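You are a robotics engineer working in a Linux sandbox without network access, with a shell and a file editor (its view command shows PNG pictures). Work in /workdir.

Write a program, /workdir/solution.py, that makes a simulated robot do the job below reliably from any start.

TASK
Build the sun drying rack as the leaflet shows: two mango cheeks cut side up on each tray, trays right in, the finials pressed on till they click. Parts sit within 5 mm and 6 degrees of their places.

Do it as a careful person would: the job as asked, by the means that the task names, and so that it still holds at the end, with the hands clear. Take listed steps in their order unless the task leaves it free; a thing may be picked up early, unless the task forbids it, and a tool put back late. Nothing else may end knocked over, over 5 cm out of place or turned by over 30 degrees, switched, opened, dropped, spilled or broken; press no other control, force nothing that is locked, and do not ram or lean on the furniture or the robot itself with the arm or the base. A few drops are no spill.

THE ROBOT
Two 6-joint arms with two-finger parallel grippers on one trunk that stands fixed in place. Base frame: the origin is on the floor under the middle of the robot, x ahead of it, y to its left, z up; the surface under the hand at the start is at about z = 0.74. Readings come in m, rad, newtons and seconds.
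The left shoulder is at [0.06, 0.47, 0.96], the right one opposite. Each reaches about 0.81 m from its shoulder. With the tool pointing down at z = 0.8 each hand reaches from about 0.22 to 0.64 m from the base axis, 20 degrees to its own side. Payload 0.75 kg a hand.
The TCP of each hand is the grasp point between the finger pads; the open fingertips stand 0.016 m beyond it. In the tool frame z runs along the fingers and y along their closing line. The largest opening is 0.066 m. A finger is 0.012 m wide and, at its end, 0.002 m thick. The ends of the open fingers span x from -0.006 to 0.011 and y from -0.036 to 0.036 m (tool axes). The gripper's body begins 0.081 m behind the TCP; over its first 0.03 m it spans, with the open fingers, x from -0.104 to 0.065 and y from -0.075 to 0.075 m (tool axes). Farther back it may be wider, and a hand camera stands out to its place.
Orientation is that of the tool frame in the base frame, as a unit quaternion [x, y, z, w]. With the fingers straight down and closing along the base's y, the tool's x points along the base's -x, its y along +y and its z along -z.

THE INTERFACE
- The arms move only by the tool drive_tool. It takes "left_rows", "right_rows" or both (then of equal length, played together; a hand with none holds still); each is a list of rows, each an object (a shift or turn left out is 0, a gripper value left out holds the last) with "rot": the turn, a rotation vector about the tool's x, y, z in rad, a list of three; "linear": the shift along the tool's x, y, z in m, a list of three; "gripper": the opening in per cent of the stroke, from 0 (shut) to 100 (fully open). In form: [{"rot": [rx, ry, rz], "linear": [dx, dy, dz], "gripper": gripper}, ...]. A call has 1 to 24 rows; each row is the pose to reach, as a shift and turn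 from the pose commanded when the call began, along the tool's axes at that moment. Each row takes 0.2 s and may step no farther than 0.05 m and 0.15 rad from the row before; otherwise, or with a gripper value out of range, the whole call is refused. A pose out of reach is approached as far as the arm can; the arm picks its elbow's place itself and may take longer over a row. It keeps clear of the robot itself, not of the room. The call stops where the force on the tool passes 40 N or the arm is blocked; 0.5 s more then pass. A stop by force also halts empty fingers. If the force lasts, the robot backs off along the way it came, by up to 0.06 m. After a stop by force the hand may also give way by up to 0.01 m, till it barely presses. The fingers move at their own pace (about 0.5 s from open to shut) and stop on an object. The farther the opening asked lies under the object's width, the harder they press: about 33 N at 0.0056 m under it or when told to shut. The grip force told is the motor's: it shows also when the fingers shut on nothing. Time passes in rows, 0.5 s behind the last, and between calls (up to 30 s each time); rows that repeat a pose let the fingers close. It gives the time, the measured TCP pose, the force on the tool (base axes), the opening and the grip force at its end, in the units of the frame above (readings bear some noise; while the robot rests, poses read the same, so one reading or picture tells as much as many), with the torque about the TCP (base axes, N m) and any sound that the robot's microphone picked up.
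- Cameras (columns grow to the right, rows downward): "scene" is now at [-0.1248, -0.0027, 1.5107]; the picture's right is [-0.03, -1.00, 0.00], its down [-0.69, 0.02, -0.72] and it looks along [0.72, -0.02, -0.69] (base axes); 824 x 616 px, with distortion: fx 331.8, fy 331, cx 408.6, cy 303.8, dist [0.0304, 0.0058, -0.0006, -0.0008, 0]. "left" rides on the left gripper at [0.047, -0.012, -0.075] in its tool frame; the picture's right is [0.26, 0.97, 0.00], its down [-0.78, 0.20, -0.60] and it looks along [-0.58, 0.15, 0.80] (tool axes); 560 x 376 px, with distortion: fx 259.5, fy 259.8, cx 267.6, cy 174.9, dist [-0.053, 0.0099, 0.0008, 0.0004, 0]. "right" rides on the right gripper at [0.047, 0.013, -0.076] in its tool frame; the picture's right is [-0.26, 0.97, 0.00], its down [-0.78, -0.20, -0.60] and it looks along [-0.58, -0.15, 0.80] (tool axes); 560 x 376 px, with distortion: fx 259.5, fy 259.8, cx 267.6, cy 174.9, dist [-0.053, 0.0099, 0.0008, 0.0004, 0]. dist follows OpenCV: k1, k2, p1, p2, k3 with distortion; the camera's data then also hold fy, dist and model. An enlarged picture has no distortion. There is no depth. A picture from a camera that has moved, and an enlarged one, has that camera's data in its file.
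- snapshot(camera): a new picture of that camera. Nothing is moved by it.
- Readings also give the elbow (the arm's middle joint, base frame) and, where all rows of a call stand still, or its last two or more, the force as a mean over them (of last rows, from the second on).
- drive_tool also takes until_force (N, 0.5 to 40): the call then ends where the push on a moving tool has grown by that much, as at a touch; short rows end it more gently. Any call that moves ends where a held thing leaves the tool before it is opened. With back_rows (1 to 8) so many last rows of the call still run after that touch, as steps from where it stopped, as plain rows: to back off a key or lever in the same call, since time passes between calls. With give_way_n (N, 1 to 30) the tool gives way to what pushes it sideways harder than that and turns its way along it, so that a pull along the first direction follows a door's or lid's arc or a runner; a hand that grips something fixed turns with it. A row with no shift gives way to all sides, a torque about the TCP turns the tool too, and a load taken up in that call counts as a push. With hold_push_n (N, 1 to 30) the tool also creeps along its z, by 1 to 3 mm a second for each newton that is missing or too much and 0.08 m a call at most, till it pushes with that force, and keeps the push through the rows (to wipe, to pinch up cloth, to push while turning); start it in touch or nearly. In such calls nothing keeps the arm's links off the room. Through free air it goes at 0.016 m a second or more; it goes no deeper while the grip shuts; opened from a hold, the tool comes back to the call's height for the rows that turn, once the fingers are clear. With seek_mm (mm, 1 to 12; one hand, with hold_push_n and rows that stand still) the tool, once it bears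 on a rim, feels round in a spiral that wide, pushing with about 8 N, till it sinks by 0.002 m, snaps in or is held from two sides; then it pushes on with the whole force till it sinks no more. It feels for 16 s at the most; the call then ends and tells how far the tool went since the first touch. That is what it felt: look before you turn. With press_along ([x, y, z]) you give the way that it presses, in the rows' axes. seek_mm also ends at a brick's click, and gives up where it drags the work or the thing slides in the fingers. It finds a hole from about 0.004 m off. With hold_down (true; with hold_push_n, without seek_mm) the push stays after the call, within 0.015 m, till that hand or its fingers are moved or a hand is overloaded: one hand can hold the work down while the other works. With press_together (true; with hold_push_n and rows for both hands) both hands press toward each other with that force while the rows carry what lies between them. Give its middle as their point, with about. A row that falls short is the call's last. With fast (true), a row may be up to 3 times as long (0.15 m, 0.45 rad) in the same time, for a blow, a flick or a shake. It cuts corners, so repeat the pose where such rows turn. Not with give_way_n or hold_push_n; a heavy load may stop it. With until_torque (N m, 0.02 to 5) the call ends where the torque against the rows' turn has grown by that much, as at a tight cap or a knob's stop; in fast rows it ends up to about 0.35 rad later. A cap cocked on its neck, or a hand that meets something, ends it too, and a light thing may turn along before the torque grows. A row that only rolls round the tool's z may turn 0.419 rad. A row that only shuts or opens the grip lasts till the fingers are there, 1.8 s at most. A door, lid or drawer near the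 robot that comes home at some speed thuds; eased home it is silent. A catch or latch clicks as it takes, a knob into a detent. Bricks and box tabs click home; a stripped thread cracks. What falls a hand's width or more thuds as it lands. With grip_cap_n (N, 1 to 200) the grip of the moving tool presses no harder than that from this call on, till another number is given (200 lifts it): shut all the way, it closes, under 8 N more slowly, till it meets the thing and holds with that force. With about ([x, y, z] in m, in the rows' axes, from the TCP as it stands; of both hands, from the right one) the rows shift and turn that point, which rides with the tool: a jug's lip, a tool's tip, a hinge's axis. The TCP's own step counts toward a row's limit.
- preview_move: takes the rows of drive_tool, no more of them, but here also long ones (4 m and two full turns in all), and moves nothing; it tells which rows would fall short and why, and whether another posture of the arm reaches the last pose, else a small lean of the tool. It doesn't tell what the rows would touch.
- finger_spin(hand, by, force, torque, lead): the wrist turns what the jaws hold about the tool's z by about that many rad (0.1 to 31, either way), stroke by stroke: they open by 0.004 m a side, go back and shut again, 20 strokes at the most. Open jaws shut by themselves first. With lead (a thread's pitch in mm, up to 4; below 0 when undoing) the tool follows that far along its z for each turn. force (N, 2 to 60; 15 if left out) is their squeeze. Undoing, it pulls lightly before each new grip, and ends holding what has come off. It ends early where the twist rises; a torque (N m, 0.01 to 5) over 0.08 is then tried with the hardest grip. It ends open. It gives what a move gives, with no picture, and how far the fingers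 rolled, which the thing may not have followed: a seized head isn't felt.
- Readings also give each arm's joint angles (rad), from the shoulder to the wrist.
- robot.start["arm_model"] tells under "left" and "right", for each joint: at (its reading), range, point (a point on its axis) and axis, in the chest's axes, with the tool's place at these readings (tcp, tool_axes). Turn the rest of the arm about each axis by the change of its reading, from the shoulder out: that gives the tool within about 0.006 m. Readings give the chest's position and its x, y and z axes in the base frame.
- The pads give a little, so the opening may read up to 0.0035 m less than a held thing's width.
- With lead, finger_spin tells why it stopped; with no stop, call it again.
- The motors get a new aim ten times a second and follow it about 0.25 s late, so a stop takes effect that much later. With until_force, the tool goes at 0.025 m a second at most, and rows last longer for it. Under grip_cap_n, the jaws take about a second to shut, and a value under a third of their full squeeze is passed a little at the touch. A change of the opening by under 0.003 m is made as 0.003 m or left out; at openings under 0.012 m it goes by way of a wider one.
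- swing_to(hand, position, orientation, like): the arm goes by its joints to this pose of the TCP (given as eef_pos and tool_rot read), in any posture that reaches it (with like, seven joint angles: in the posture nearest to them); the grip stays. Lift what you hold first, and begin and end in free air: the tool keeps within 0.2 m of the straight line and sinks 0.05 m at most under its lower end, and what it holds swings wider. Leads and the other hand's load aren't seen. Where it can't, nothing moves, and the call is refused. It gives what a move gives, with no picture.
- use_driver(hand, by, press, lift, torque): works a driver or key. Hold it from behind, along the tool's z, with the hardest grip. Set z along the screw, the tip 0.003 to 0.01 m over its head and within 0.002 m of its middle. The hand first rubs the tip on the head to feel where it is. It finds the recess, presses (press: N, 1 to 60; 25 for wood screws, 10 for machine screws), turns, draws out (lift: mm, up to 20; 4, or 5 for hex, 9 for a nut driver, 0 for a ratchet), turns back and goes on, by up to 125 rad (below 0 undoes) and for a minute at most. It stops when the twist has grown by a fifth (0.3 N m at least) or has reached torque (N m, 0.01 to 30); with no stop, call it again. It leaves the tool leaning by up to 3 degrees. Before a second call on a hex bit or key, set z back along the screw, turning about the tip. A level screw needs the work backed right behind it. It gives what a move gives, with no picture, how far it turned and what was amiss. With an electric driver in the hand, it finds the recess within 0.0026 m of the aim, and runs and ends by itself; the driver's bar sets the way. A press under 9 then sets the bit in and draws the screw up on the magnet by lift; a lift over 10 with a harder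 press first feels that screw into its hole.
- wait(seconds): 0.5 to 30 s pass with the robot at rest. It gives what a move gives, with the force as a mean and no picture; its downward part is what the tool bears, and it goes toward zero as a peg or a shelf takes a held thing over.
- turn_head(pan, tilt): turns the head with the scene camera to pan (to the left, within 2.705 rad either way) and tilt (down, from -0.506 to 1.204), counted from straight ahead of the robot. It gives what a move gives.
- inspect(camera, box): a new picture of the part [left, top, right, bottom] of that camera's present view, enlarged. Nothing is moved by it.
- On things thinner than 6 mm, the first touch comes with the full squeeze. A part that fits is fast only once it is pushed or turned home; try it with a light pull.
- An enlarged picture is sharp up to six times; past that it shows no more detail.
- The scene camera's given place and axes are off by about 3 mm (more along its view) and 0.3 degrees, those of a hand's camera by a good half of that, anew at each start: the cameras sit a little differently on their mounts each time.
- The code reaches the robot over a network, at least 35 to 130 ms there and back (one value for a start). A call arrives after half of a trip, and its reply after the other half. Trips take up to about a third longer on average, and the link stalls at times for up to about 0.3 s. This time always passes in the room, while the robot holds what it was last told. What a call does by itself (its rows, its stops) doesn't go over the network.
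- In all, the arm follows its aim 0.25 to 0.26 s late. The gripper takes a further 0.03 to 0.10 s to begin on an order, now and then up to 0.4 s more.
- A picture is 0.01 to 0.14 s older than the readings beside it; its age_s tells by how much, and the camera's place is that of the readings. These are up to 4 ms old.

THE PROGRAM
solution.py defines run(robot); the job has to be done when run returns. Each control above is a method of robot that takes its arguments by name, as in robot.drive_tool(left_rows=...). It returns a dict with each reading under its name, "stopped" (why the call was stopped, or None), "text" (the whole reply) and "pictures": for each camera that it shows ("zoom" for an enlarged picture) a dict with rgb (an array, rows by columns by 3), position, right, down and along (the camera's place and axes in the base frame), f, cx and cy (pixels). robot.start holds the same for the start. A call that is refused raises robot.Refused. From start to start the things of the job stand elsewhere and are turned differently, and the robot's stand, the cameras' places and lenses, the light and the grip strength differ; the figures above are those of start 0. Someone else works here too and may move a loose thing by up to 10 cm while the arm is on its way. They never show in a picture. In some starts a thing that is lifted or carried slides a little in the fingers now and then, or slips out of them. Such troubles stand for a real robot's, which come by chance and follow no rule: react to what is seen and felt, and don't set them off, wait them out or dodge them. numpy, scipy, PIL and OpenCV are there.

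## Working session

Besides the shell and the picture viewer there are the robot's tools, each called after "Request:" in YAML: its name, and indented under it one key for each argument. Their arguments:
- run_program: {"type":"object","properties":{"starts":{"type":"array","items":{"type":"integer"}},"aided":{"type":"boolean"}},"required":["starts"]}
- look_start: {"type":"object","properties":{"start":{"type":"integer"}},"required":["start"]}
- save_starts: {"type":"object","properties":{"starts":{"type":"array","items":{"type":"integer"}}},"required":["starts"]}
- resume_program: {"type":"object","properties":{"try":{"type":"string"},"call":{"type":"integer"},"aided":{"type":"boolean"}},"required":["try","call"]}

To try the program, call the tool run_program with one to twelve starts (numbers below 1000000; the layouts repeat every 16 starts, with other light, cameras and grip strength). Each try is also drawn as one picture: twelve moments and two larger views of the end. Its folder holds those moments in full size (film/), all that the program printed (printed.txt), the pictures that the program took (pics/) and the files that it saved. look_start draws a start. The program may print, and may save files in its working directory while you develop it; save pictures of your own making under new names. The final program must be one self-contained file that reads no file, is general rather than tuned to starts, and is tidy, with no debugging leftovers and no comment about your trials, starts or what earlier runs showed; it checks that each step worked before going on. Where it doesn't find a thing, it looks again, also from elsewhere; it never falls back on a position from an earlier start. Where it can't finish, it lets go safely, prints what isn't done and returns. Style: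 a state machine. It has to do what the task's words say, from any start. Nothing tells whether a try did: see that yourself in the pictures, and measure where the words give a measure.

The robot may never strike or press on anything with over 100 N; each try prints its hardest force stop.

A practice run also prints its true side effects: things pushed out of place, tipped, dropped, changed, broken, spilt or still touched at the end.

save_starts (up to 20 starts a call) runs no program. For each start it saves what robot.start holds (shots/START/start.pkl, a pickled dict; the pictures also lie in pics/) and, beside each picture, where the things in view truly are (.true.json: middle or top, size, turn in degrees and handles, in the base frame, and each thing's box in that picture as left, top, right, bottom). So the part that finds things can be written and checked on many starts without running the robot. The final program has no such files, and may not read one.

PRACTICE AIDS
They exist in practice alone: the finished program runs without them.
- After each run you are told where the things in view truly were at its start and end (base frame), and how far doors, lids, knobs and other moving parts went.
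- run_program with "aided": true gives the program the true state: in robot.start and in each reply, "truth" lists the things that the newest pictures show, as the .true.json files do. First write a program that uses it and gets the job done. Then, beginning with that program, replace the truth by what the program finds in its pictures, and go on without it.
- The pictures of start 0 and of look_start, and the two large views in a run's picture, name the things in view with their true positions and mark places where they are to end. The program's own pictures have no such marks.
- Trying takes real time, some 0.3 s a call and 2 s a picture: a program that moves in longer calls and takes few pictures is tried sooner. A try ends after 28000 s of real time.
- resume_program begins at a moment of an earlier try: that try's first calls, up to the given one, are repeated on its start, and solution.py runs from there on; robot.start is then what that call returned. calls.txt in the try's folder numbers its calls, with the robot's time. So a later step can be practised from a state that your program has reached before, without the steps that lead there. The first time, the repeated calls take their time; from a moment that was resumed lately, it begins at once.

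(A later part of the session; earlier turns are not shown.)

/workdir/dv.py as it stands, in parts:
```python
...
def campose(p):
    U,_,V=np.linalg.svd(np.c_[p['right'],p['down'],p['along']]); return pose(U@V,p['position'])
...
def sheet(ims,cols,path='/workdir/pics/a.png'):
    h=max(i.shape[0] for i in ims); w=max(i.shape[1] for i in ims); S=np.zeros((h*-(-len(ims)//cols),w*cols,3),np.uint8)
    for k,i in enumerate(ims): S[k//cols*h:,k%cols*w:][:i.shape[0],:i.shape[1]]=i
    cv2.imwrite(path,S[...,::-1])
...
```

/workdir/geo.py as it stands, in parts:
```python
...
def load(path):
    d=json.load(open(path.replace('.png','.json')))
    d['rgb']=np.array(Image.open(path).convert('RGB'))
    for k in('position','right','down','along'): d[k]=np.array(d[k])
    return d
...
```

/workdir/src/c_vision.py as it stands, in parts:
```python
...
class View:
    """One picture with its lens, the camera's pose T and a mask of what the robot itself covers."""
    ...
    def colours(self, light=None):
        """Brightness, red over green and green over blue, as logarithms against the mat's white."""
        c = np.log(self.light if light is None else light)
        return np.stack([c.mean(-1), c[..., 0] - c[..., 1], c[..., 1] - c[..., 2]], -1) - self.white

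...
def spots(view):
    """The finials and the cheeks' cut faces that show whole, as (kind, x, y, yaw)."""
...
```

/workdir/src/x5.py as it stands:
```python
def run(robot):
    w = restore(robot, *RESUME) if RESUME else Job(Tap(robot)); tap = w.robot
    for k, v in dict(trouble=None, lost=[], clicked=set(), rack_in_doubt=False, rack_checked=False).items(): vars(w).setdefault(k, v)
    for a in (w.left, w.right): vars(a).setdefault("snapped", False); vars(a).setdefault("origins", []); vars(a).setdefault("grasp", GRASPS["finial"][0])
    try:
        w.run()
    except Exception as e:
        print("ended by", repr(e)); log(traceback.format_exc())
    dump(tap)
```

```bash
cd /workdir && cat > t26.py <<'EOF'
from dv import *
ims=[]
for f in sorted(glob.glob('runs/028_start20/pics/0[345]*_right.png'))[:9]:
    j=json.load(open(f[:-3]+'json')); rgb=cv2.imread(f)[...,::-1].copy()
    v=View(dict(j,rgb=rgb),campose(j)); c=v.colours()
    flesh=(np.abs(c[...,1])<0.08)&(c[...,2]>0.12)&(c[...,0]>-0.55)
    im=rgb.copy(); 
    for cn in cv2.findContours(cv2.morphologyEx(flesh.astype(np.uint8),cv2.MORPH_OPEN,np.ones((3,3))),cv2.RETR_EXTERNAL,cv2.CHAIN_APPROX_NONE)[0]: cv2.drawContours(im,[cn],0,(255,0,255),1)
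    print(f[-13:],v.white.round(2),[(k,p[:2].round(2)) for k,p,_ in spots(v)])
    ims.append(np.ascontiguousarray(np.rot90(im,2)))
sheet(ims,3)
EOF
python3 t26.py
```

```text
030_right.png [ 5.57 -0.    0.01] [('cheek', array([ 0.4 , -0.34])), ('cheek', array([ 0.32, -0.33])), ('cheek', array([ 0.31, -0.45]))]
033_right.png [ 5.5  -0.01  0.02] [('finial', array([0.39, 0.06])), ('cheek', array([ 0.41, -0.14])), ('cheek', array([ 0.4 , -0.33]))]
035_right.png [ 5.55 -0.    0.01] [('finial', array([0.33, 0.15])), ('cheek', array([ 0.41, -0.16]))]
038_right.png [ 5.54 -0.    0.02] [('finial', array([0.43, 0.22])), ('finial', array([0.4 , 0.12])), ('finial', array([0.38, 0.05])), ('cheek', array([ 0.4 , -0.15]))]
040_right.png [ 5.6 -0.   0. ] [('finial', array([0.4 , 0.12])), ('finial', array([0.38, 0.05])), ('cheek', array([0.71, 0.05])), ('cheek', array([ 0.4 , -0.15]))]
043_right.png [5.56 0.   0.02] [('cheek', array([ 0.4 , -0.43])), ('cheek', array([ 0.39, -0.33]))]
045_right.png [5.59 0.   0.  ] [('finial', array([0.41, 0.16]))]
048_right.png [ 5.54 -0.    0.02] [('cheek', array([ 0.42, -0.44])), ('cheek', array([ 0.41, -0.33]))]
050_right.png [ 5.49 -0.    0.02] [('cheek', array([ 0.4 , -0.33])), ('cheek', array([ 0.42, -0.44])), ('cheek', array([ 0.31, -0.44]))]
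```

View /workdir/pics/a.png

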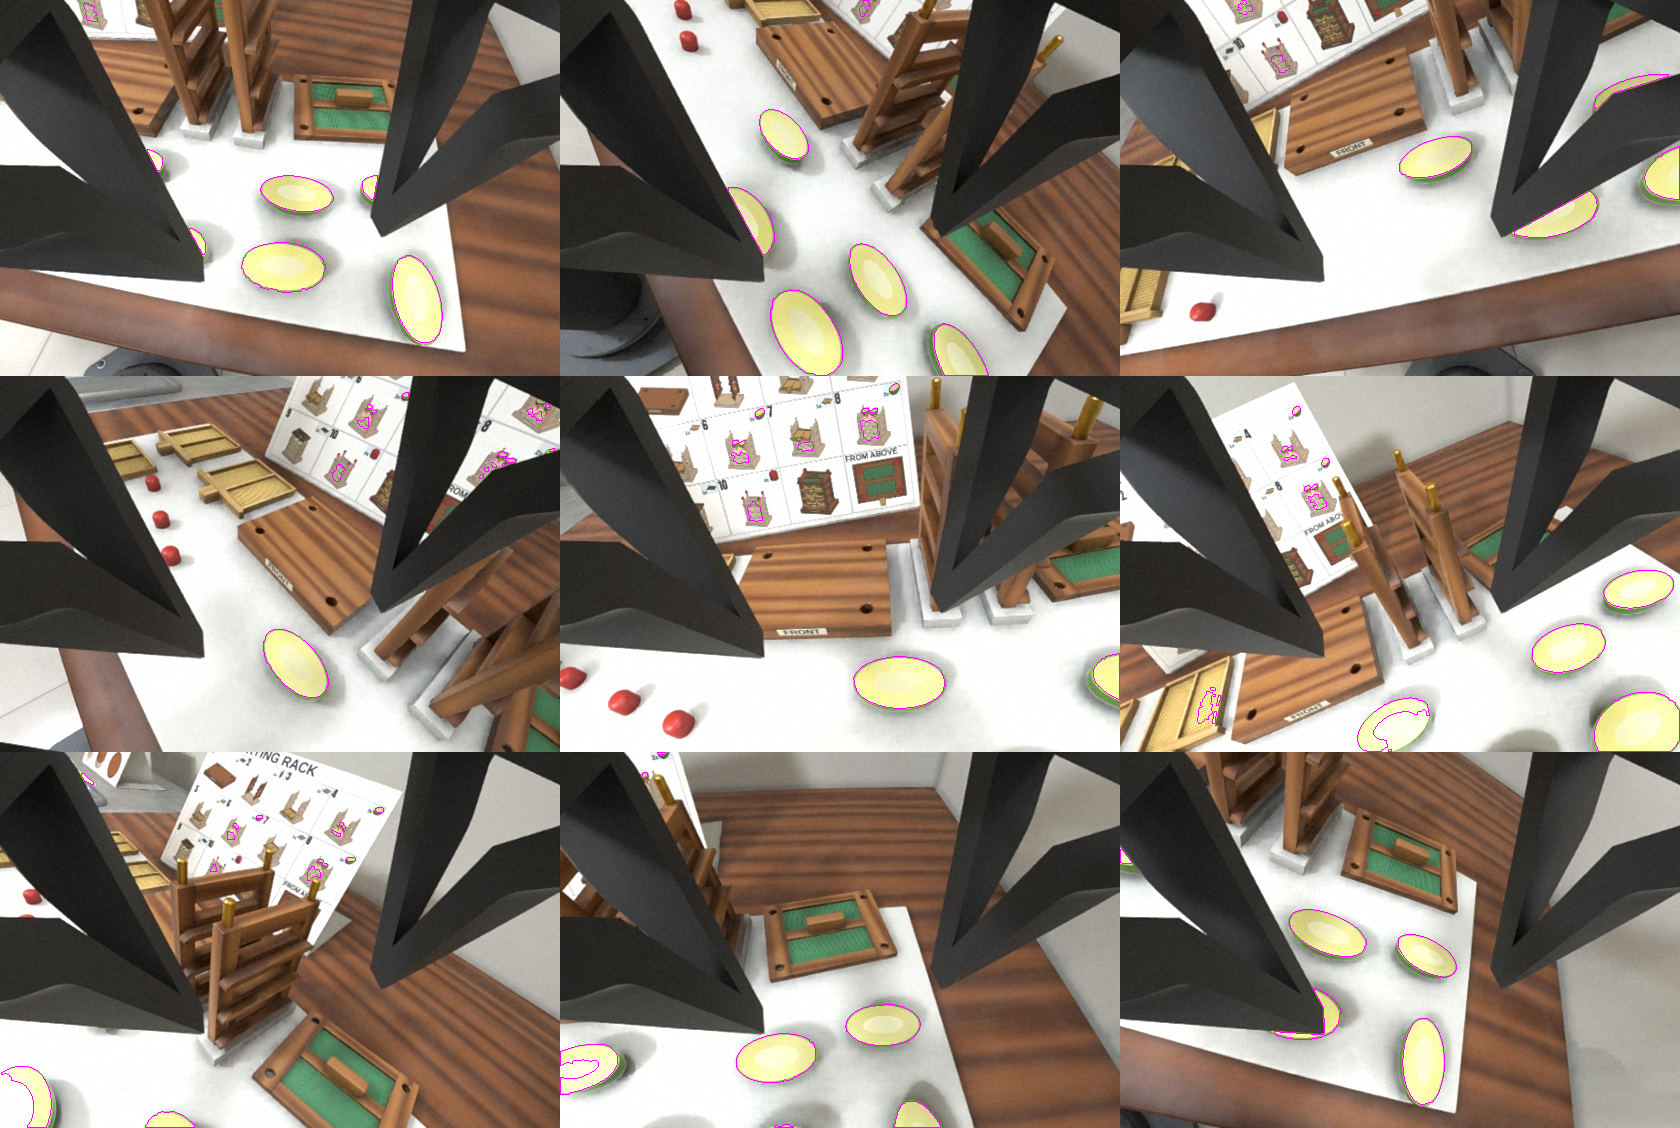

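```bash
cd /workdir && wc -l src/*.py && cat mk.sh && cat x5.py
```

```text
   147 src/a_geom.py
   146 src/b_parts.py
   268 src/c_vision.py
   237 src/d_arm.py
   409 src/e_world.py
   326 src/f_skills.py
   252 src/g_build.py
   123 src/h_job.py
    21 src/x1.py
    20 src/x2.py
    27 src/x3.py
    18 src/x4.py
     9 src/x5.py
    27 src/x6.py
    21 src/x7.py
    49 src/x8.py
     5 src/x9.py
    15 src/x9b.py
    53 src/z_dev.py
  2173 total
#!/bin/bash
# mk.sh x.py [checkpoint.pkl]
cd /workdir/src; cat [a-h]_*.py z_dev.py > ../solution.py
if [ -n "$2" ]; then (cd ..; python3 -c "
import sys,zlib,base64,re
f='$2'; print('RESUME =',repr((base64.b64encode(zlib.compress(open(f,'rb').read(),9)).decode(),int(re.search(r'ck_(\d+)',f)[1]))))" >> solution.py); fi
cat "$1" >> ../solution.py; python3 -m py_compile ../solution.pycat: x5.py: No such file or directory
```

```bash
cd /workdir && cat src/a_geom.py src/b_parts.py
```

```text
"""Builds the sun drying rack with two arms, guided by the two hand cameras."""
import re
from collections import namedtuple
from contextlib import suppress
from copy import copy

import cv2
import numpy as np
from scipy.linalg import block_diag
from scipy.optimize import least_squares
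from scipy.spatial.transform import Rotation

# ---------------------------------------------------------------- geometry

EX, EY, EZ = np.eye(3)
inv, norm = np.linalg.inv, np.linalg.norm
rad = np.radians


def rx(a):
    c, s = np.cos(a), np.sin(a)
    return np.array([[1, 0, 0], [0, c, -s], [0, s, c]])


def ry(a):
    c, s = np.cos(a), np.sin(a)
    return np.array([[c, 0, s], [0, 1, 0], [-s, 0, c]])


def rz(a):
    c, s = np.cos(a), np.sin(a)
    return np.array([[c, -s, 0], [s, c, 0], [0, 0, 1]])


def pose(R=np.eye(3), p=(0, 0, 0)):
    T = np.eye(4)
    T[:3, :3], T[:3, 3] = R, p
    return T


def shift(x=0.0, y=0.0, z=0.0):
    return pose(p=(x, y, z))


def planar(x, y, z, yaw=0.0):
    return pose(rz(yaw), (x, y, z))


def apply(T, points):
    return np.asarray(points) @ T[:3, :3].T + T[:3, 3]


def twist(v):
    """The pose that shifts by v[:3] and turns by the rotation vector v[3:]."""
    return pose(cv2.Rodrigues(np.array(v[3:], float))[0], v[:3])


def untwist(T):
    return np.r_[T[:3, 3], Rotation.from_matrix(T[:3, :3]).as_rotvec()]


def adjoint(T):
    """Turns a small twist in the frame T into the same twist in T's parent frame."""
    R = T[:3, :3]
    return np.block([[R, np.cross(T[:3, 3], R.T).T], [0 * R, R]])


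def between(A, B, part):
    return A @ twist(untwist(inv(A) @ B) * part)


def yaw_of(T):
    return np.arctan2(T[1, 0], T[0, 0])


def tilt_of(T):
    return np.arccos(np.clip(T[2, 2], -1, 1))


def wrap(angle, period=2 * np.pi):
    return (angle + period / 2) % period - period / 2


def fingers(yaw=0.0, lean=0.0, spin=0.0):
    """Tool orientation (degrees): straight down, leaning towards the heading yaw, rolled by spin."""
    return rz(rad(yaw)) @ ry(np.pi - rad(lean)) @ rz(rad(spin))


# ---------------------------------------------------------------- the arms' build

UPPER_ARM, ELBOW_KINK, FOREARM, HAND = 0.30594, 0.1974, 0.300, 0.1998
SIDE = {"left": 1, "right": -1}
JOINT_LOW = np.array([-2.9, -1.7, 0.38, -2.9, -1.7, -2.95])
JOINT_HIGH = np.array([2.9, 1.15, 2.9, 2.9, 2.1, 2.95])


def shoulder(hand):
    return np.array([0.06, 0.47 * SIDE[hand], 0.96])


def chain(hand, q):
    """The tool pose, and a point on and the direction of each joint's axis."""
    base = rz(q[0])
    fore = base @ ry(q[1] + q[2])
    top = shoulder(hand)
    elbow = top + base @ ry(q[1] + ELBOW_KINK)[:, 2] * UPPER_ARM
    wrist = elbow + fore[:, 2] * FOREARM
    rolled = fore @ rz(q[3])
    R = rolled @ ry(q[4]) @ rz(q[5])
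    points = np.array([top, top, elbow, wrist, wrist, wrist])
    axes = np.array([EZ, base[:, 1], base[:, 1], fore[:, 2], rolled[:, 1], R[:, 2]])
    return pose(R, wrist + R[:, 2] * HAND), points, axes


def forward(hand, q):
    return chain(hand, q)[0]


def jacobian(hand, q):
    """Shift and turn of the tool (base axes) for each joint's motion."""
    T, points, axes = chain(hand, q)
    return np.c_[np.cross(axes, T[:3, 3] - points), axes].T


def inverse(hand, T):
    """The elbow-up joint angles for a tool pose, or None where it is out of range."""
    w = T[:3, 3] - T[:3, 2] * HAND - shoulder(hand)
    cos = (w @ w - UPPER_ARM ** 2 - FOREARM ** 2) / (2 * UPPER_ARM * FOREARM)
    if abs(cos) >= 1:
        return None
    bend, heading = np.arccos(cos), np.arctan2(w[1], w[0])
    lift = np.arctan2(np.hypot(w[0], w[1]), w[2]) - np.arctan2(FOREARM * np.sin(bend), UPPER_ARM + FOREARM * cos)
    M = (rz(heading) @ ry(lift + bend)).T @ T[:3, :3]
    q = np.array([heading, lift - ELBOW_KINK, bend + ELBOW_KINK, np.arctan2(M[1, 2], M[0, 2]),
                  np.arccos(np.clip(M[2, 2], -1, 1)), np.arctan2(M[2, 1], -M[2, 0])])
    return q if np.all((q > JOINT_LOW) & (q < JOINT_HIGH)) else None


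def joints_in(reply, hand):
    j, mirror = reply[hand + "_joint angles"], -SIDE[hand]
    return np.array([mirror * j[0], j[1], j[3], mirror * j[4], j[5], mirror * j[6]])


def tool_in(reply, hand):
    return pose(Rotation.from_quat(reply[hand + "_tool_rot"]).as_matrix(), reply[hand + "_eef_pos"])


# ---------------------------------------------------------------- the kit's parts

# Colours as log(red / green) and log(green / blue), against the white mat.
WOOD, CANE, BRASS, FLESH = (0.33, 0.30), (0.18, 0.37), (0.24, 0.74), (0.015, 0.34)
RED, NET, GREY = (0.72, 0.02), (-0.39, 0.26), (0.0, 0.0)


class Shape:
    """A part's solid boxes and its edges, as points with a tangent, two face normals and a rounding."""

    STEP = 0.004

    def __init__(self, colour, boxes=(), cores=(), rods=(), rims=()):
        """boxes and cores: (x0, x1, y0, y1, z0, z1[, rounding]) in mm, cores without edges;
        rods: (x, y, radius, z0, z1, colour); rims: (x, y, z, half x, half y, up, out, rounding)."""
        solid = [b[:6] for b in (*boxes, *cores)]
        solid += [(x - .8 * r, x + .8 * r, y - .8 * r, y + .8 * r, a, b) for x, y, r, a, b, _ in rods]
        solid = np.array(solid, float).reshape(-1, 6) / 1000
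        self.low, self.high = solid[:, 0::2], solid[:, 1::2]
        rows = []
        for low, high, box in zip(self.low, self.high, boxes):
            rows += [(*row, False, colour) for row in self.box_edges(low, high, sum(box[6:]) / 1000)]
        for x, y, r, a, b, paint in rods:
            for z in np.arange(a + r / 3 + .5, b - r / 3, 1.5):
                rows += [(np.array([x, y, z]) / 1000, s * EZ, 0 * EZ, 0 * EZ, r / 1000, False, paint) for s in (1, -1)]
        for x, y, z, a, b, up, out, r in rims:
            for t in np.linspace(0, 2 * np.pi, max(20, int(a + b)), endpoint=False):
                side = np.array([b * np.cos(t), a * np.sin(t), 0])
                side *= out / norm(side)
                point = np.array([x + a * np.cos(t), y + b * np.sin(t), z]) - r * (side + up * EZ)
                rows.append((point / 1000, np.cross(EZ, side), up * EZ, side, r / 1000, up > 0 and r == 0, colour))
        self.points, self.tangent, self.face1, self.face2, self.rounding, self.marked, self.colour = (
            np.array(column) for column in zip(*rows))
        self.balls = np.c_[self.points[::1 + len(rows) // 120], np.full(len(rows[::1 + len(rows) // 120]), 0.002)]
        self.middle = (self.low.min(0) + self.high.max(0)) / 2
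        self.reach = norm(self.high.max(0) - self.middle)

    def box_edges(self, low, high, rounding):
        for axis in range(3):
            j, k = (a for a in range(3) if a != axis)
            length = high[axis] - low[axis] - 0.003
            count = max(1, round(length / self.STEP))
            for sj, sk in ((1, 1), (1, -1), (-1, 1), (-1, -1)):
                a, b = sj * np.eye(3)[j], sk * np.eye(3)[k]
                for t in (np.arange(count) + 0.5) / count:
                    point = np.where(a + b > 0, high, low)
                    point[axis] += 0.0015 + t * length
                    if not (self.holds(point + 3e-4 * (a - b)) or self.holds(point + 3e-4 * (b - a))):
                        yield point - rounding * (a + b), np.eye(3)[axis], a, b, rounding

    def holds(self, point):
        return np.any(np.all((point > self.low) & (point < self.high), 1))

    def distance(self, centres, radii, within):
        """The least distance from the balls to the solid, if that is under within."""
        near = norm(centres - self.middle, axis=1) - radii - self.reach < within
        if not near.any():
            return within
        out = np.maximum(self.low - centres[near, None], centres[near, None] - self.high)
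        return (norm(np.maximum(out, 0), axis=2) + np.minimum(out.max(2), 0) - radii[near, None]).min()

    def outline(self, eye):
        """Edge points as seen from eye, their outward directions, which show, and which are mere creases."""
        view = eye - self.points
        view /= norm(view, axis=1)[:, None]
        f1, f2 = (view * self.face1).sum(1), (view * self.face2).sum(1)
        out = np.cross(self.tangent, view)
        length = norm(out, axis=1)
        out /= np.maximum(length, 1e-9)[:, None]
        out[(out * (self.face1 + self.face2)).sum(1) < 0] *= -1
        crease = (f1 > 0) & (f2 > 0)
        out[crease] = np.where(self.marked[:, None], self.face2, (self.face1 + self.face2) * 0.707)[crease]
        rod = ~self.face1.any(1)
        shows = (length > 0.2) & (rod | np.where(self.marked, f1 > 0.15, np.maximum(f1, f2) > 0.03))
        return self.points + out * self.rounding[:, None], out, shows, crease & ~self.marked

    def hides(self, points, eye):
        way = eye - points
        length = norm(way, axis=1)[:, None]
        way = np.where(np.abs(way) < 1e-9, 1e-9, way) / length
        a = (self.low + 3e-4 - points[:, None]) / way[:, None]
        b = (self.high - 3e-4 - points[:, None]) / way[:, None]
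        enter, leave = np.minimum(a, b).max(2), np.maximum(a, b).min(2)
        return ((leave > np.maximum(enter, 0) + 0.0015) & (enter < length)).any(1)


def make_shapes():
    corners = [(x, y) for x in (-46, 46) for y in (-65, 65)]
    ladder = [(x - 8, x + 8, -7, 7, 14.3, 163, 1) for x in (-46, 46)] + [(-38, 38, -7, 7, 145.5, 163, 1)]
    for z in (27, 73, 119):
        ladder += [(-38, 38, -7, 7, z - 7.5, z + 8.4, 1), (-48, 48, -17, -7, z - 7.3, z)]
    roof = [(-60, 60, -78, -52, 0, 9), (-60, 60, 52, 78, 0, 9), (-60, -46, -52, 52, 0, 9), (46, 60, -52, 52, 0, 9),
            (-7.5, 7.5, -52, 52, 0, 9), (-6.5, 6.5, -24, 24, 9, 30, 2)]
    tray = [(-37, 65, -57, -53, 0, 10), (-37, 65, 53, 57, 0, 10), (65.5, 69.5, -53, 53, 0, 10),
            (-31, 65.5, -1.6, 1.6, 0, 8), (-45.4, -37, -65, 65, 0, 13, 1), (-69.5, -45.4, -10, 10, 0, 17.5, 2.5)]
    cheek = [(35, 7, 14), (31, 11.5, 14), (26, 15, 10), (20, 17.5, 12), (12, 20, 14), (14, 8, 0)]
    return {
        "base": Shape(WOOD, [(-66, 66, -88, 88, 0.7, 23)], rims=[(x, y, 23, 5.6, 5.6, 1, -1, 0) for x, y in corners]),
        "holder": Shape(GREY, [(-62, 62, -20, 16, 0, 15.5)]),
        "ladder": Shape(WOOD, ladder, [(x - 5, x + 5, -5, 5, 0, 14) for x in (-46, 46)],
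                        rods=[(x, 0, 3.7, 163, 185, BRASS) for x in (-46, 46)]),
        "roof": Shape(WOOD, roof, [(-60, 60, -78, 78, 0, 4)], rims=[(x, y, 9, 4.7, 4.7, 1, -1, 0) for x, y in corners]),
        "tray": Shape(CANE, tray, [(-37, 69, -56, 56, 0, 3), (62, 69, -56, 56, 0, 10), (-37, -31, -56, 56, 0, 10)]),
        "cheek": Shape(FLESH, cores=[(-x, x, -y, y, z, 21) for x, y, z in cheek], rims=[(0, 0, 22, 35.8, 20.15, 1, 1, 0)]),
        "finial": Shape(RED, cores=[(-7, 7, -7, 7, 16, 19)], rods=[(0, 0, 9.8, 0, 16, RED)],
                        rims=[(0, 0, 20, 9.8, 9.8, 1, 1, 6), (0, 0, 0, 9.8, 9.8, -1, 1, 1)]),
        "mat": Shape(GREY, [(-240.6, 78, -438.5, 440, -8, 0)]),
    }


SHAPES = make_shapes()
MAT_Z = 0.748
KIT = {"ladder": 2, "roof": 1, "tray": 3, "cheek": 6, "finial": 4}
SYMMETRY = {"roof": 2, "cheek": 2, "finial": 24}


class Part:
    def __init__(self, kind, T):
        self.kind, self.shape, self.T = kind, SHAPES[kind], T
        self.symmetry = SYMMETRY.get(kind, 1)
        self.origins = []

    @property
    def at(self):
        return self.T[:3, 3]

    def like_poses(self, T):
        """The poses in which the part looks just as it does at T."""
        return [T @ planar(0, 0, 0, 2 * np.pi * k / self.symmetry) for k in range(self.symmetry)]

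    def offset(self, T):
        """How far the part is from the pose T, in metres and in radians."""
        step = inv(T) @ self.T
        yaw = 0 if self.kind == "finial" else wrap(yaw_of(step), 2 * np.pi / self.symmetry)
        return norm(step[:3, 3]), np.hypot(tilt_of(step), yaw)

    def is_at(self, T, within=0.004, angle=5):
        return bool(np.all(np.less(self.offset(T), (within, rad(angle)))))



def corners(part, T=None):
    low, high = part.shape.low.min(0), part.shape.high.max(0)
    return apply(part.T if T is None else T, [np.where([i & 1, i & 2, i & 4], high, low) for i in range(8)])
```

```bash
cd /workdir && cat src/c_vision.py
```

```text
# ---------------------------------------------------------------- seeing

MOUNT = {"left": twist([0.0468, -0.0127, -0.0750, -0.5445, -0.4185, 1.265]),
         "right": twist([0.0460, 0.0122, -0.0757, -0.450, -0.582, 1.760])}
FINGER = np.array([(x, y, z) for xs, ys, z in (((-0.004, 0.008), (0.0, 0.002), 0.016),
                                               ((-0.024, 0.027), (0.003, 0.021), -0.046),
                                               ((-0.020, 0.025), (0.005, 0.024), -0.075)) for x in xs for y in ys])
MAP_CORNER, MAP_SIZE, MAP_STEP = np.array([0.22, -0.56]), (260, 520), 0.002
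# The turns to try, and layers of: colour, height over the mat, coloured patches and the border round them (mm).
PATTERNS = {
    "base": (np.arange(-6, 7, 2), [(WOOD, 3, [(-70, 76, -91, 91)], 8), (WOOD, 22, [(-76, 68, -91, 91)], 8)]),
    "ladder": (np.arange(-4, 5, 2), [(BRASS, 176, [(-51, -41, -4, 4), (41, 51, -4, 4)], 14),
                                     (WOOD, 156, [(-56, 56, -8, 8)], 16)]),
    "roof": (np.arange(-90, 90, 4), [(NET, 6, [(-46, -8, -52, 52), (8, 46, -52, 52)], 12)]),
    "tray": (np.arange(-180, 180, 4), [(CANE, 8, [(-37, 69, -57, 57), (-45, -37, -65, 65), (-69, -45, -10, 10)], 14)]),
}


class View:
    """One picture with its lens, the camera's pose T and a mask of what the robot itself covers."""

    def __init__(self, picture, T, white=None):
        self.rgb = picture["rgb"]
        self.height, self.width = self.rgb.shape[:2]
        self.focal = np.array([picture["f"], picture.get("fy", picture["f"])])
        self.centre = np.array([picture["cx"], picture["cy"]]) - 0.5
        self.distortion = np.array(picture.get("dist", [0] * 5), float)
        self.T = T
        self.covered = np.zeros((self.height, self.width), np.uint8)
        self.light = cv2.GaussianBlur(self.rgb.astype(np.float32), (0, 0), 0.7) + 16
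        self.white = np.zeros(3)
        self.white = self.own_white() if white is None else white

    def colours(self, light=None):
        """Brightness, red over green and green over blue, as logarithms against the mat's white."""
        c = np.log(self.light if light is None else light)
        return np.stack([c.mean(-1), c[..., 0] - c[..., 1], c[..., 1] - c[..., 2]], -1) - self.white

    def colours_at(self, uv):
        column, row = np.clip(np.round(uv), 0, [self.width - 1, self.height - 1]).astype(int).T
        return self.colours(self.light[row, column])

    def black(self, uv):
        """Which of the pixels are dark and grey, like the robot."""
        c = self.colours_at(uv)
        return (c[:, 0] < -0.7) & (norm(c[:, 1:], axis=1) < 0.12)

    def own_white(self):
        c = self.colours().reshape(-1, 3)[::7]
        plain = c[np.abs(c[:, 1:]).max(1) < 0.25]
        return np.median(plain[plain[:, 0] > np.percentile(plain[:, 0], 90) - 0.3], 0)

    def pixels(self, X):
        depth = np.maximum(X[..., 2], 1e-3)
        x, y = X[..., 0] / depth, X[..., 1] / depth
        r = np.minimum(x * x + y * y, 3.0)
        k1, k2, p1, p2, _ = self.distortion
        gain = 1 + k1 * r + k2 * r * r
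        bent = [x * gain + 2 * p1 * x * y + p2 * (r + 2 * x * x), y * gain + p1 * (r + 2 * y * y) + 2 * p2 * x * y]
        return np.stack(bent, -1) * self.focal + self.centre

    def project(self, points):
        return self.pixels(apply(inv(self.T), points))

    def sees(self, points, margin=3):
        X = apply(inv(self.T), points)
        uv = self.pixels(X)
        inside = ((X[:, 2] > 0.02) & (norm(X[:, :2], axis=1) < 1.7 * X[:, 2]) & (uv > margin).all(1)
                  & (uv < np.array([self.width, self.height]) - 1 - margin).all(1))
        inside[inside] = self.covered[uv[inside, 1].astype(int), uv[inside, 0].astype(int)] == 0
        return inside

    def on_level(self, uv, z):
        plain = ((np.asarray(uv, float) - self.centre) / self.focal).reshape(-1, 1, 2)
        plain = cv2.undistortPoints(plain, np.eye(3), self.distortion).reshape(-1, 2)
        rays = np.c_[plain, np.ones(len(plain))] @ self.T[:3, :3].T
        return self.T[:3, 3] + rays * ((z - self.T[2, 3]) / np.minimum(rays[:, 2], -1e-3))[:, None]

    def cover(self, corners, margin=0.002):
        """Masks the convex body with these corners."""
        a, b = np.triu_indices(len(corners), 1)
        points = corners[a] + np.linspace(0, 1, 9)[:, None, None] * (corners[b] - corners[a])
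        X = apply(inv(self.T), points.reshape(-1, 3))
        X = (X[:, None] + margin * np.array([EX, -EX, EY, -EY])).reshape(-1, 3)
        X = X[(X[:, 2] > 0.006) & (norm(X[:, :2], axis=1) < 1.73 * X[:, 2])]
        if len(X) > 2:
            cv2.fillConvexPoly(self.covered, cv2.convexHull(self.pixels(X).astype(np.int32)), 1)

    def cover_fingers(self, tool, opening, margin=0.002):
        for side in (1, -1):
            self.cover(apply(tool, (FINGER + EY * opening / 2) * [1, side, 1]), margin)


def like(colour, colours):
    """How much each pixel looks like the colour, from 0 to 1."""
    colour = np.asarray(colour)
    size = np.maximum(norm(colour, axis=-1), 1e-3)
    along = (colours[..., 1:] * colour).sum(-1) / size
    across = np.sqrt(np.maximum((colours[..., 1:] ** 2).sum(-1) - along ** 2, 0))
    return np.clip(along / size * 3 - 0.7, 0, 1) * np.exp(-(across / (0.06 + 0.28 * size)) ** 4)


class Edges:
    """The edge points of the parts that show in a view, each with the nearby picture edges that may be it."""

    def __init__(self, view, parts, scene, reach):
        eye = view.T[:3, 3]
        found = []
        for index, part in enumerate(parts):
            own_eye = apply(inv(part.T), eye)
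            points, out, shows, crease = part.shape.outline(own_eye)
            world = apply(part.T, points)
            keep = np.flatnonzero(shows & view.sees(world))
            turn, beside = part.T[:3, :3].T, points[keep] + 0.002 * out[keep]
            inward = crease[keep] | part.shape.hides(2 * beside - own_eye, beside)
            found.append((world[keep], part.shape.tangent[keep] @ turn, out[keep] @ turn, crease[keep], inward,
                          part.shape.colour[keep], np.full(len(keep), index)))
        columns = [np.concatenate(c) for c in zip(*found)]
        for part in scene:
            back = inv(part.T)
            clear = ~part.shape.hides(apply(back, columns[0]), apply(back, eye))
            columns = [c[clear] for c in columns]
        self.points, tangent, out, self.crease, inward, colour, self.part = columns
        self.uv = view.project(self.points)
        along = view.project(self.points + tangent * 1e-4) - self.uv
        along /= norm(along, axis=1)[:, None] + 1e-12
        normal = np.c_[-along[:, 1], along[:, 0]]
        normal[((view.project(self.points + out * 1e-4) - self.uv) * normal).sum(1) < 0] *= -1
        self.slope = np.stack([((view.project(self.points + e * 1e-5) - self.uv) * normal).sum(1) * 1e5
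                               for e in np.eye(3)], 1)
        self.offsets, self.merit = self.search(view, along, normal, colour, reach)
        self.telling = ~inward & ~view.black(self.uv - 2 * normal)

    def search(self, view, along, normal, colour, reach):
        if not len(self.uv):
            return np.zeros((0, 4)), np.zeros((0, 4))
        steps = np.arange(-np.ceil(reach) - 2.5, np.ceil(reach) + 2.6, 0.5)
        line = self.uv[:, None] + steps[:, None] * normal[:, None]
        light = sum(cv2.remap(view.light, (line + s * along[:, None]).astype(np.float32), None, cv2.INTER_LINEAR,
                              borderMode=cv2.BORDER_REPLICATE) for s in (-1.5, 0, 1.5)) / 3
        profile = view.colours(light)
        change = light[:, 5:-3] - light[:, 3:-5]
        change = np.sqrt(change.mean(2) ** 2 + 4 * change.var(2))
        before, here, after = change[:, :-2], change[:, 1:-1], change[:, 2:]
        alike = like(colour[:, None], profile)
        inner, outer = alike[:, 1:-9], alike[:, 9:-1]
        plain = ~colour.any(1)
        inner[plain] = 0.5 * (norm(profile[plain, 1:-9, 1:], axis=2) < 0.12)
        outer[plain] = 0.5 * (norm(profile[plain, 9:-1, 1:], axis=2) < 0.12)
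        strength = np.clip(here / light[:, 5:-5].mean(2) / 0.1 - 0.2, 0, 1) * (here >= before) * (here > after)
        merit = strength * inner * np.where(self.crease[:, None], 0.15 * outer, 1 - 0.7 * outer)
        offsets = steps[5:-5] + 0.25 * (before - after) / np.minimum(before - 2 * here + after, -1e-6)
        best = np.argsort(-merit, 1)[:, :4]
        return np.take_along_axis(offsets, best, 1), np.take_along_axis(merit, best, 1)

    def motion(self, T):
        """How the points move across their edges, in pixels, as a body at T is twisted."""
        slope = self.slope @ T[:3, :3]
        return np.c_[slope, np.cross(apply(inv(T), self.points), slope)]


def fit(views, scene, free, camera=(0.0015, 0.005), reach=6, used=None, shared=0, borne=lambda part: (), anchors=None):
    """Moves the cameras and the free parts till the parts' edges lie on the pictures' edges.

    free maps each part to the spread of its pose's six twists, camera gives each camera's spread in place and angle
    round its anchor (where it is, if there are none), shared the covariance that the cameras have in common;
    only the used parts' edges count, and what is borne by a part moves with it.
    Returns, for each part, how many points of its outline show and the share of them that was found."""
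    used = list(scene if used is None else used)
    bodies = list(free) + list(views)
    spread = block_diag(*(s if s.ndim > 1 else np.diag(s) for s in [*free.values(), *[np.repeat(camera, 3)] * len(views)]))
    prior = spread @ spread.T + 1e-13 * np.eye(len(spread))
    prior[6 * len(free):, 6 * len(free):] += shared
    prior = inv(prior)
    groups = [(part, *borne(part)) for part in free] + [(view,) for view in views]
    moved = np.zeros(len(spread))
    if anchors:
        moved[6 * len(free):] = np.ravel([untwist(inv(T) @ view.T) for T, view in zip(anchors, views)])
    for blur in (reach / 2, reach / 4 + 0.3, 0.8):
        edges = [Edges(view, used, scene, 2.2 * blur + 0.5) for view in views]
        blocks = []
        for i, (view, e) in enumerate(zip(views, edges)):
            J = np.zeros((len(e.part), len(spread)))
            J[:, 6 * (len(free) + i):][:, :6] = -e.motion(view.T)
            for k, part in enumerate(free):
                own = np.isin(e.part, [used.index(member) for member in groups[k]])
                J[own, 6 * k:6 * k + 6] = e.motion(part.T)[own]
            blocks.append(J)
        J = np.concatenate(blocks)
        offsets, merit, owner, telling = (np.concatenate([getattr(e, name) for e in edges])
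                                          for name in ("offsets", "merit", "part", "telling"))
        step = np.zeros(len(spread))
        for width in blur * np.array([1, 1, 0.85, 0.7, 0.7, 0.6, 0.6]):
            match = merit * np.exp(-0.5 * ((offsets - (J @ step)[:, None]) / width) ** 2)
            match /= match.sum(1, keepdims=True) + 0.25
            weight = 0.5 / max(width, 0.7) ** 2
            information = weight * J.T @ (J * match.sum(1)[:, None])
            step = np.linalg.solve(information + prior, weight * J.T @ (match * offsets).sum(1) - prior @ moved)
        moved += step
        for body, group, change in zip(bodies, groups, step.reshape(-1, 6)):
            motion = body.T @ twist(change) @ inv(body.T)
            for member in group:
                member.T = motion @ member.T
    for k, body in enumerate(bodies):
        body.information = information[6 * k:6 * k + 6, 6 * k:6 * k + 6]
    hit = (np.minimum(merit / 0.25, 1) * (np.abs(offsets - (J @ step)[:, None]) < 1.0)).max(1)
    return {part: (int(own.sum()), hit[own].sum() / max(own.sum(), 1))
            for part, own in ((p, (owner == i) & telling) for i, p in enumerate(used))}


def spots(view):
    """The finials and the cheeks' cut faces that show whole, as (kind, x, y, yaw)."""
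    found, c = [], view.colours()
    red = (c[..., 1] > 0.42) & (c[..., 2] < 0.17)
    flesh = (np.abs(c[..., 1]) < 0.08) & (c[..., 2] > 0.12) & (c[..., 0] > -0.55)
    for kind, mask, z, least, most in (("finial", red, 0.010, 200, 1300), ("cheek", flesh, 0.022, 1500, 3600)):
        mask = cv2.morphologyEx(mask.astype(np.uint8), cv2.MORPH_OPEN, np.ones((3, 3)))
        for contour in cv2.findContours(mask, cv2.RETR_EXTERNAL, cv2.CHAIN_APPROX_NONE)[0]:
            hull = cv2.convexHull(contour)
            outline = view.on_level(contour[:, 0], MAT_Z + z)
            if cv2.contourArea(contour) < max(25, 0.8 * cv2.contourArea(hull)) or not view.sees(outline, 1.5).all():
                continue
            m = cv2.moments((view.on_level(hull[:, 0], MAT_Z + z)[:, :2] * 1000).astype(np.float32))
            if least < m["m00"] < most:
                place = np.array([m["m10"] / m["m00"] / 1000, m["m01"] / m["m00"] / 1000, MAT_Z + z])
                if np.all(np.abs((place[:2] - MAP_CORNER) / MAP_STEP / MAP_SIZE - 0.5) < 0.5):
                    found.append((kind, place, 0.5 * np.arctan2(2 * m["mu11"], m["mu20"] - m["mu02"])))
    return found


def overhead(views, colour, z):
    """A map from above of where the level z has the colour in most views."""
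    x, y = np.meshgrid(*(np.arange(n) * MAP_STEP + c for n, c in zip(MAP_SIZE, MAP_CORNER)), indexing="ij")
    points = np.c_[x.ravel(), y.ravel(), np.full(x.size, z)]
    total, count = np.zeros(x.shape), np.zeros(x.shape)
    for view in views:
        alike = np.exp(-(norm(view.colours()[..., 1:] - colour, axis=2) / (0.3 * norm(colour))) ** 4).astype(np.float32)
        uv = view.project(points).reshape(*x.shape, 2).astype(np.float32)
        rays = view.T[:3, 3] - points
        weight = (view.sees(points) * (rays[:, 2] / norm(rays, axis=1) ** 2) ** 2).reshape(x.shape)
        total += weight * cv2.remap(alike, uv, None, cv2.INTER_LINEAR)
        count += weight
    return (total / (count + 0.1)).astype(np.float32)


def search(views, kind, most):
    """The likeliest poses of a large part, best first, from its pattern of colour seen from above."""
    turns, layers = PATTERNS[kind]
    u, v = np.meshgrid(*[np.arange(-60, 61) * MAP_STEP * 1000] * 2, indexing="ij")
    scores = np.zeros((len(turns), *MAP_SIZE), np.float32)
    for colour, z, patches, border in layers:
        picture = overhead(views, colour, MAT_Z + z / 1000)
        for score, yaw in zip(scores, rad(turns)):
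            x, y = u * np.cos(yaw) + v * np.sin(yaw), v * np.cos(yaw) - u * np.sin(yaw)
            away = np.min([np.max([a - x, x - b, c - y, y - d], 0) for a, b, c, d in patches], 0)
            inside, around = away < 0, (away > 1) & (away < border)
            score += cv2.filter2D(picture, -1, inside / inside.sum() - around / around.sum()) / len(layers)
    foot = 0.002 if kind == "ladder" else 0
    best, which = np.max(scores, 0), np.argmax(scores, 0)
    found = []
    for _ in range(most):
        i, j = np.unravel_index(best.argmax(), best.shape)
        if best[i, j] > 0.12:
            found.append(planar(*(MAP_CORNER + np.array([i, j]) * MAP_STEP), MAT_Z + foot, rad(turns[which[i, j]])))
        cv2.circle(best, (int(j), int(i)), int((0.03 if kind == "ladder" else 0.08) / MAP_STEP), -1, -1)
    return found
```

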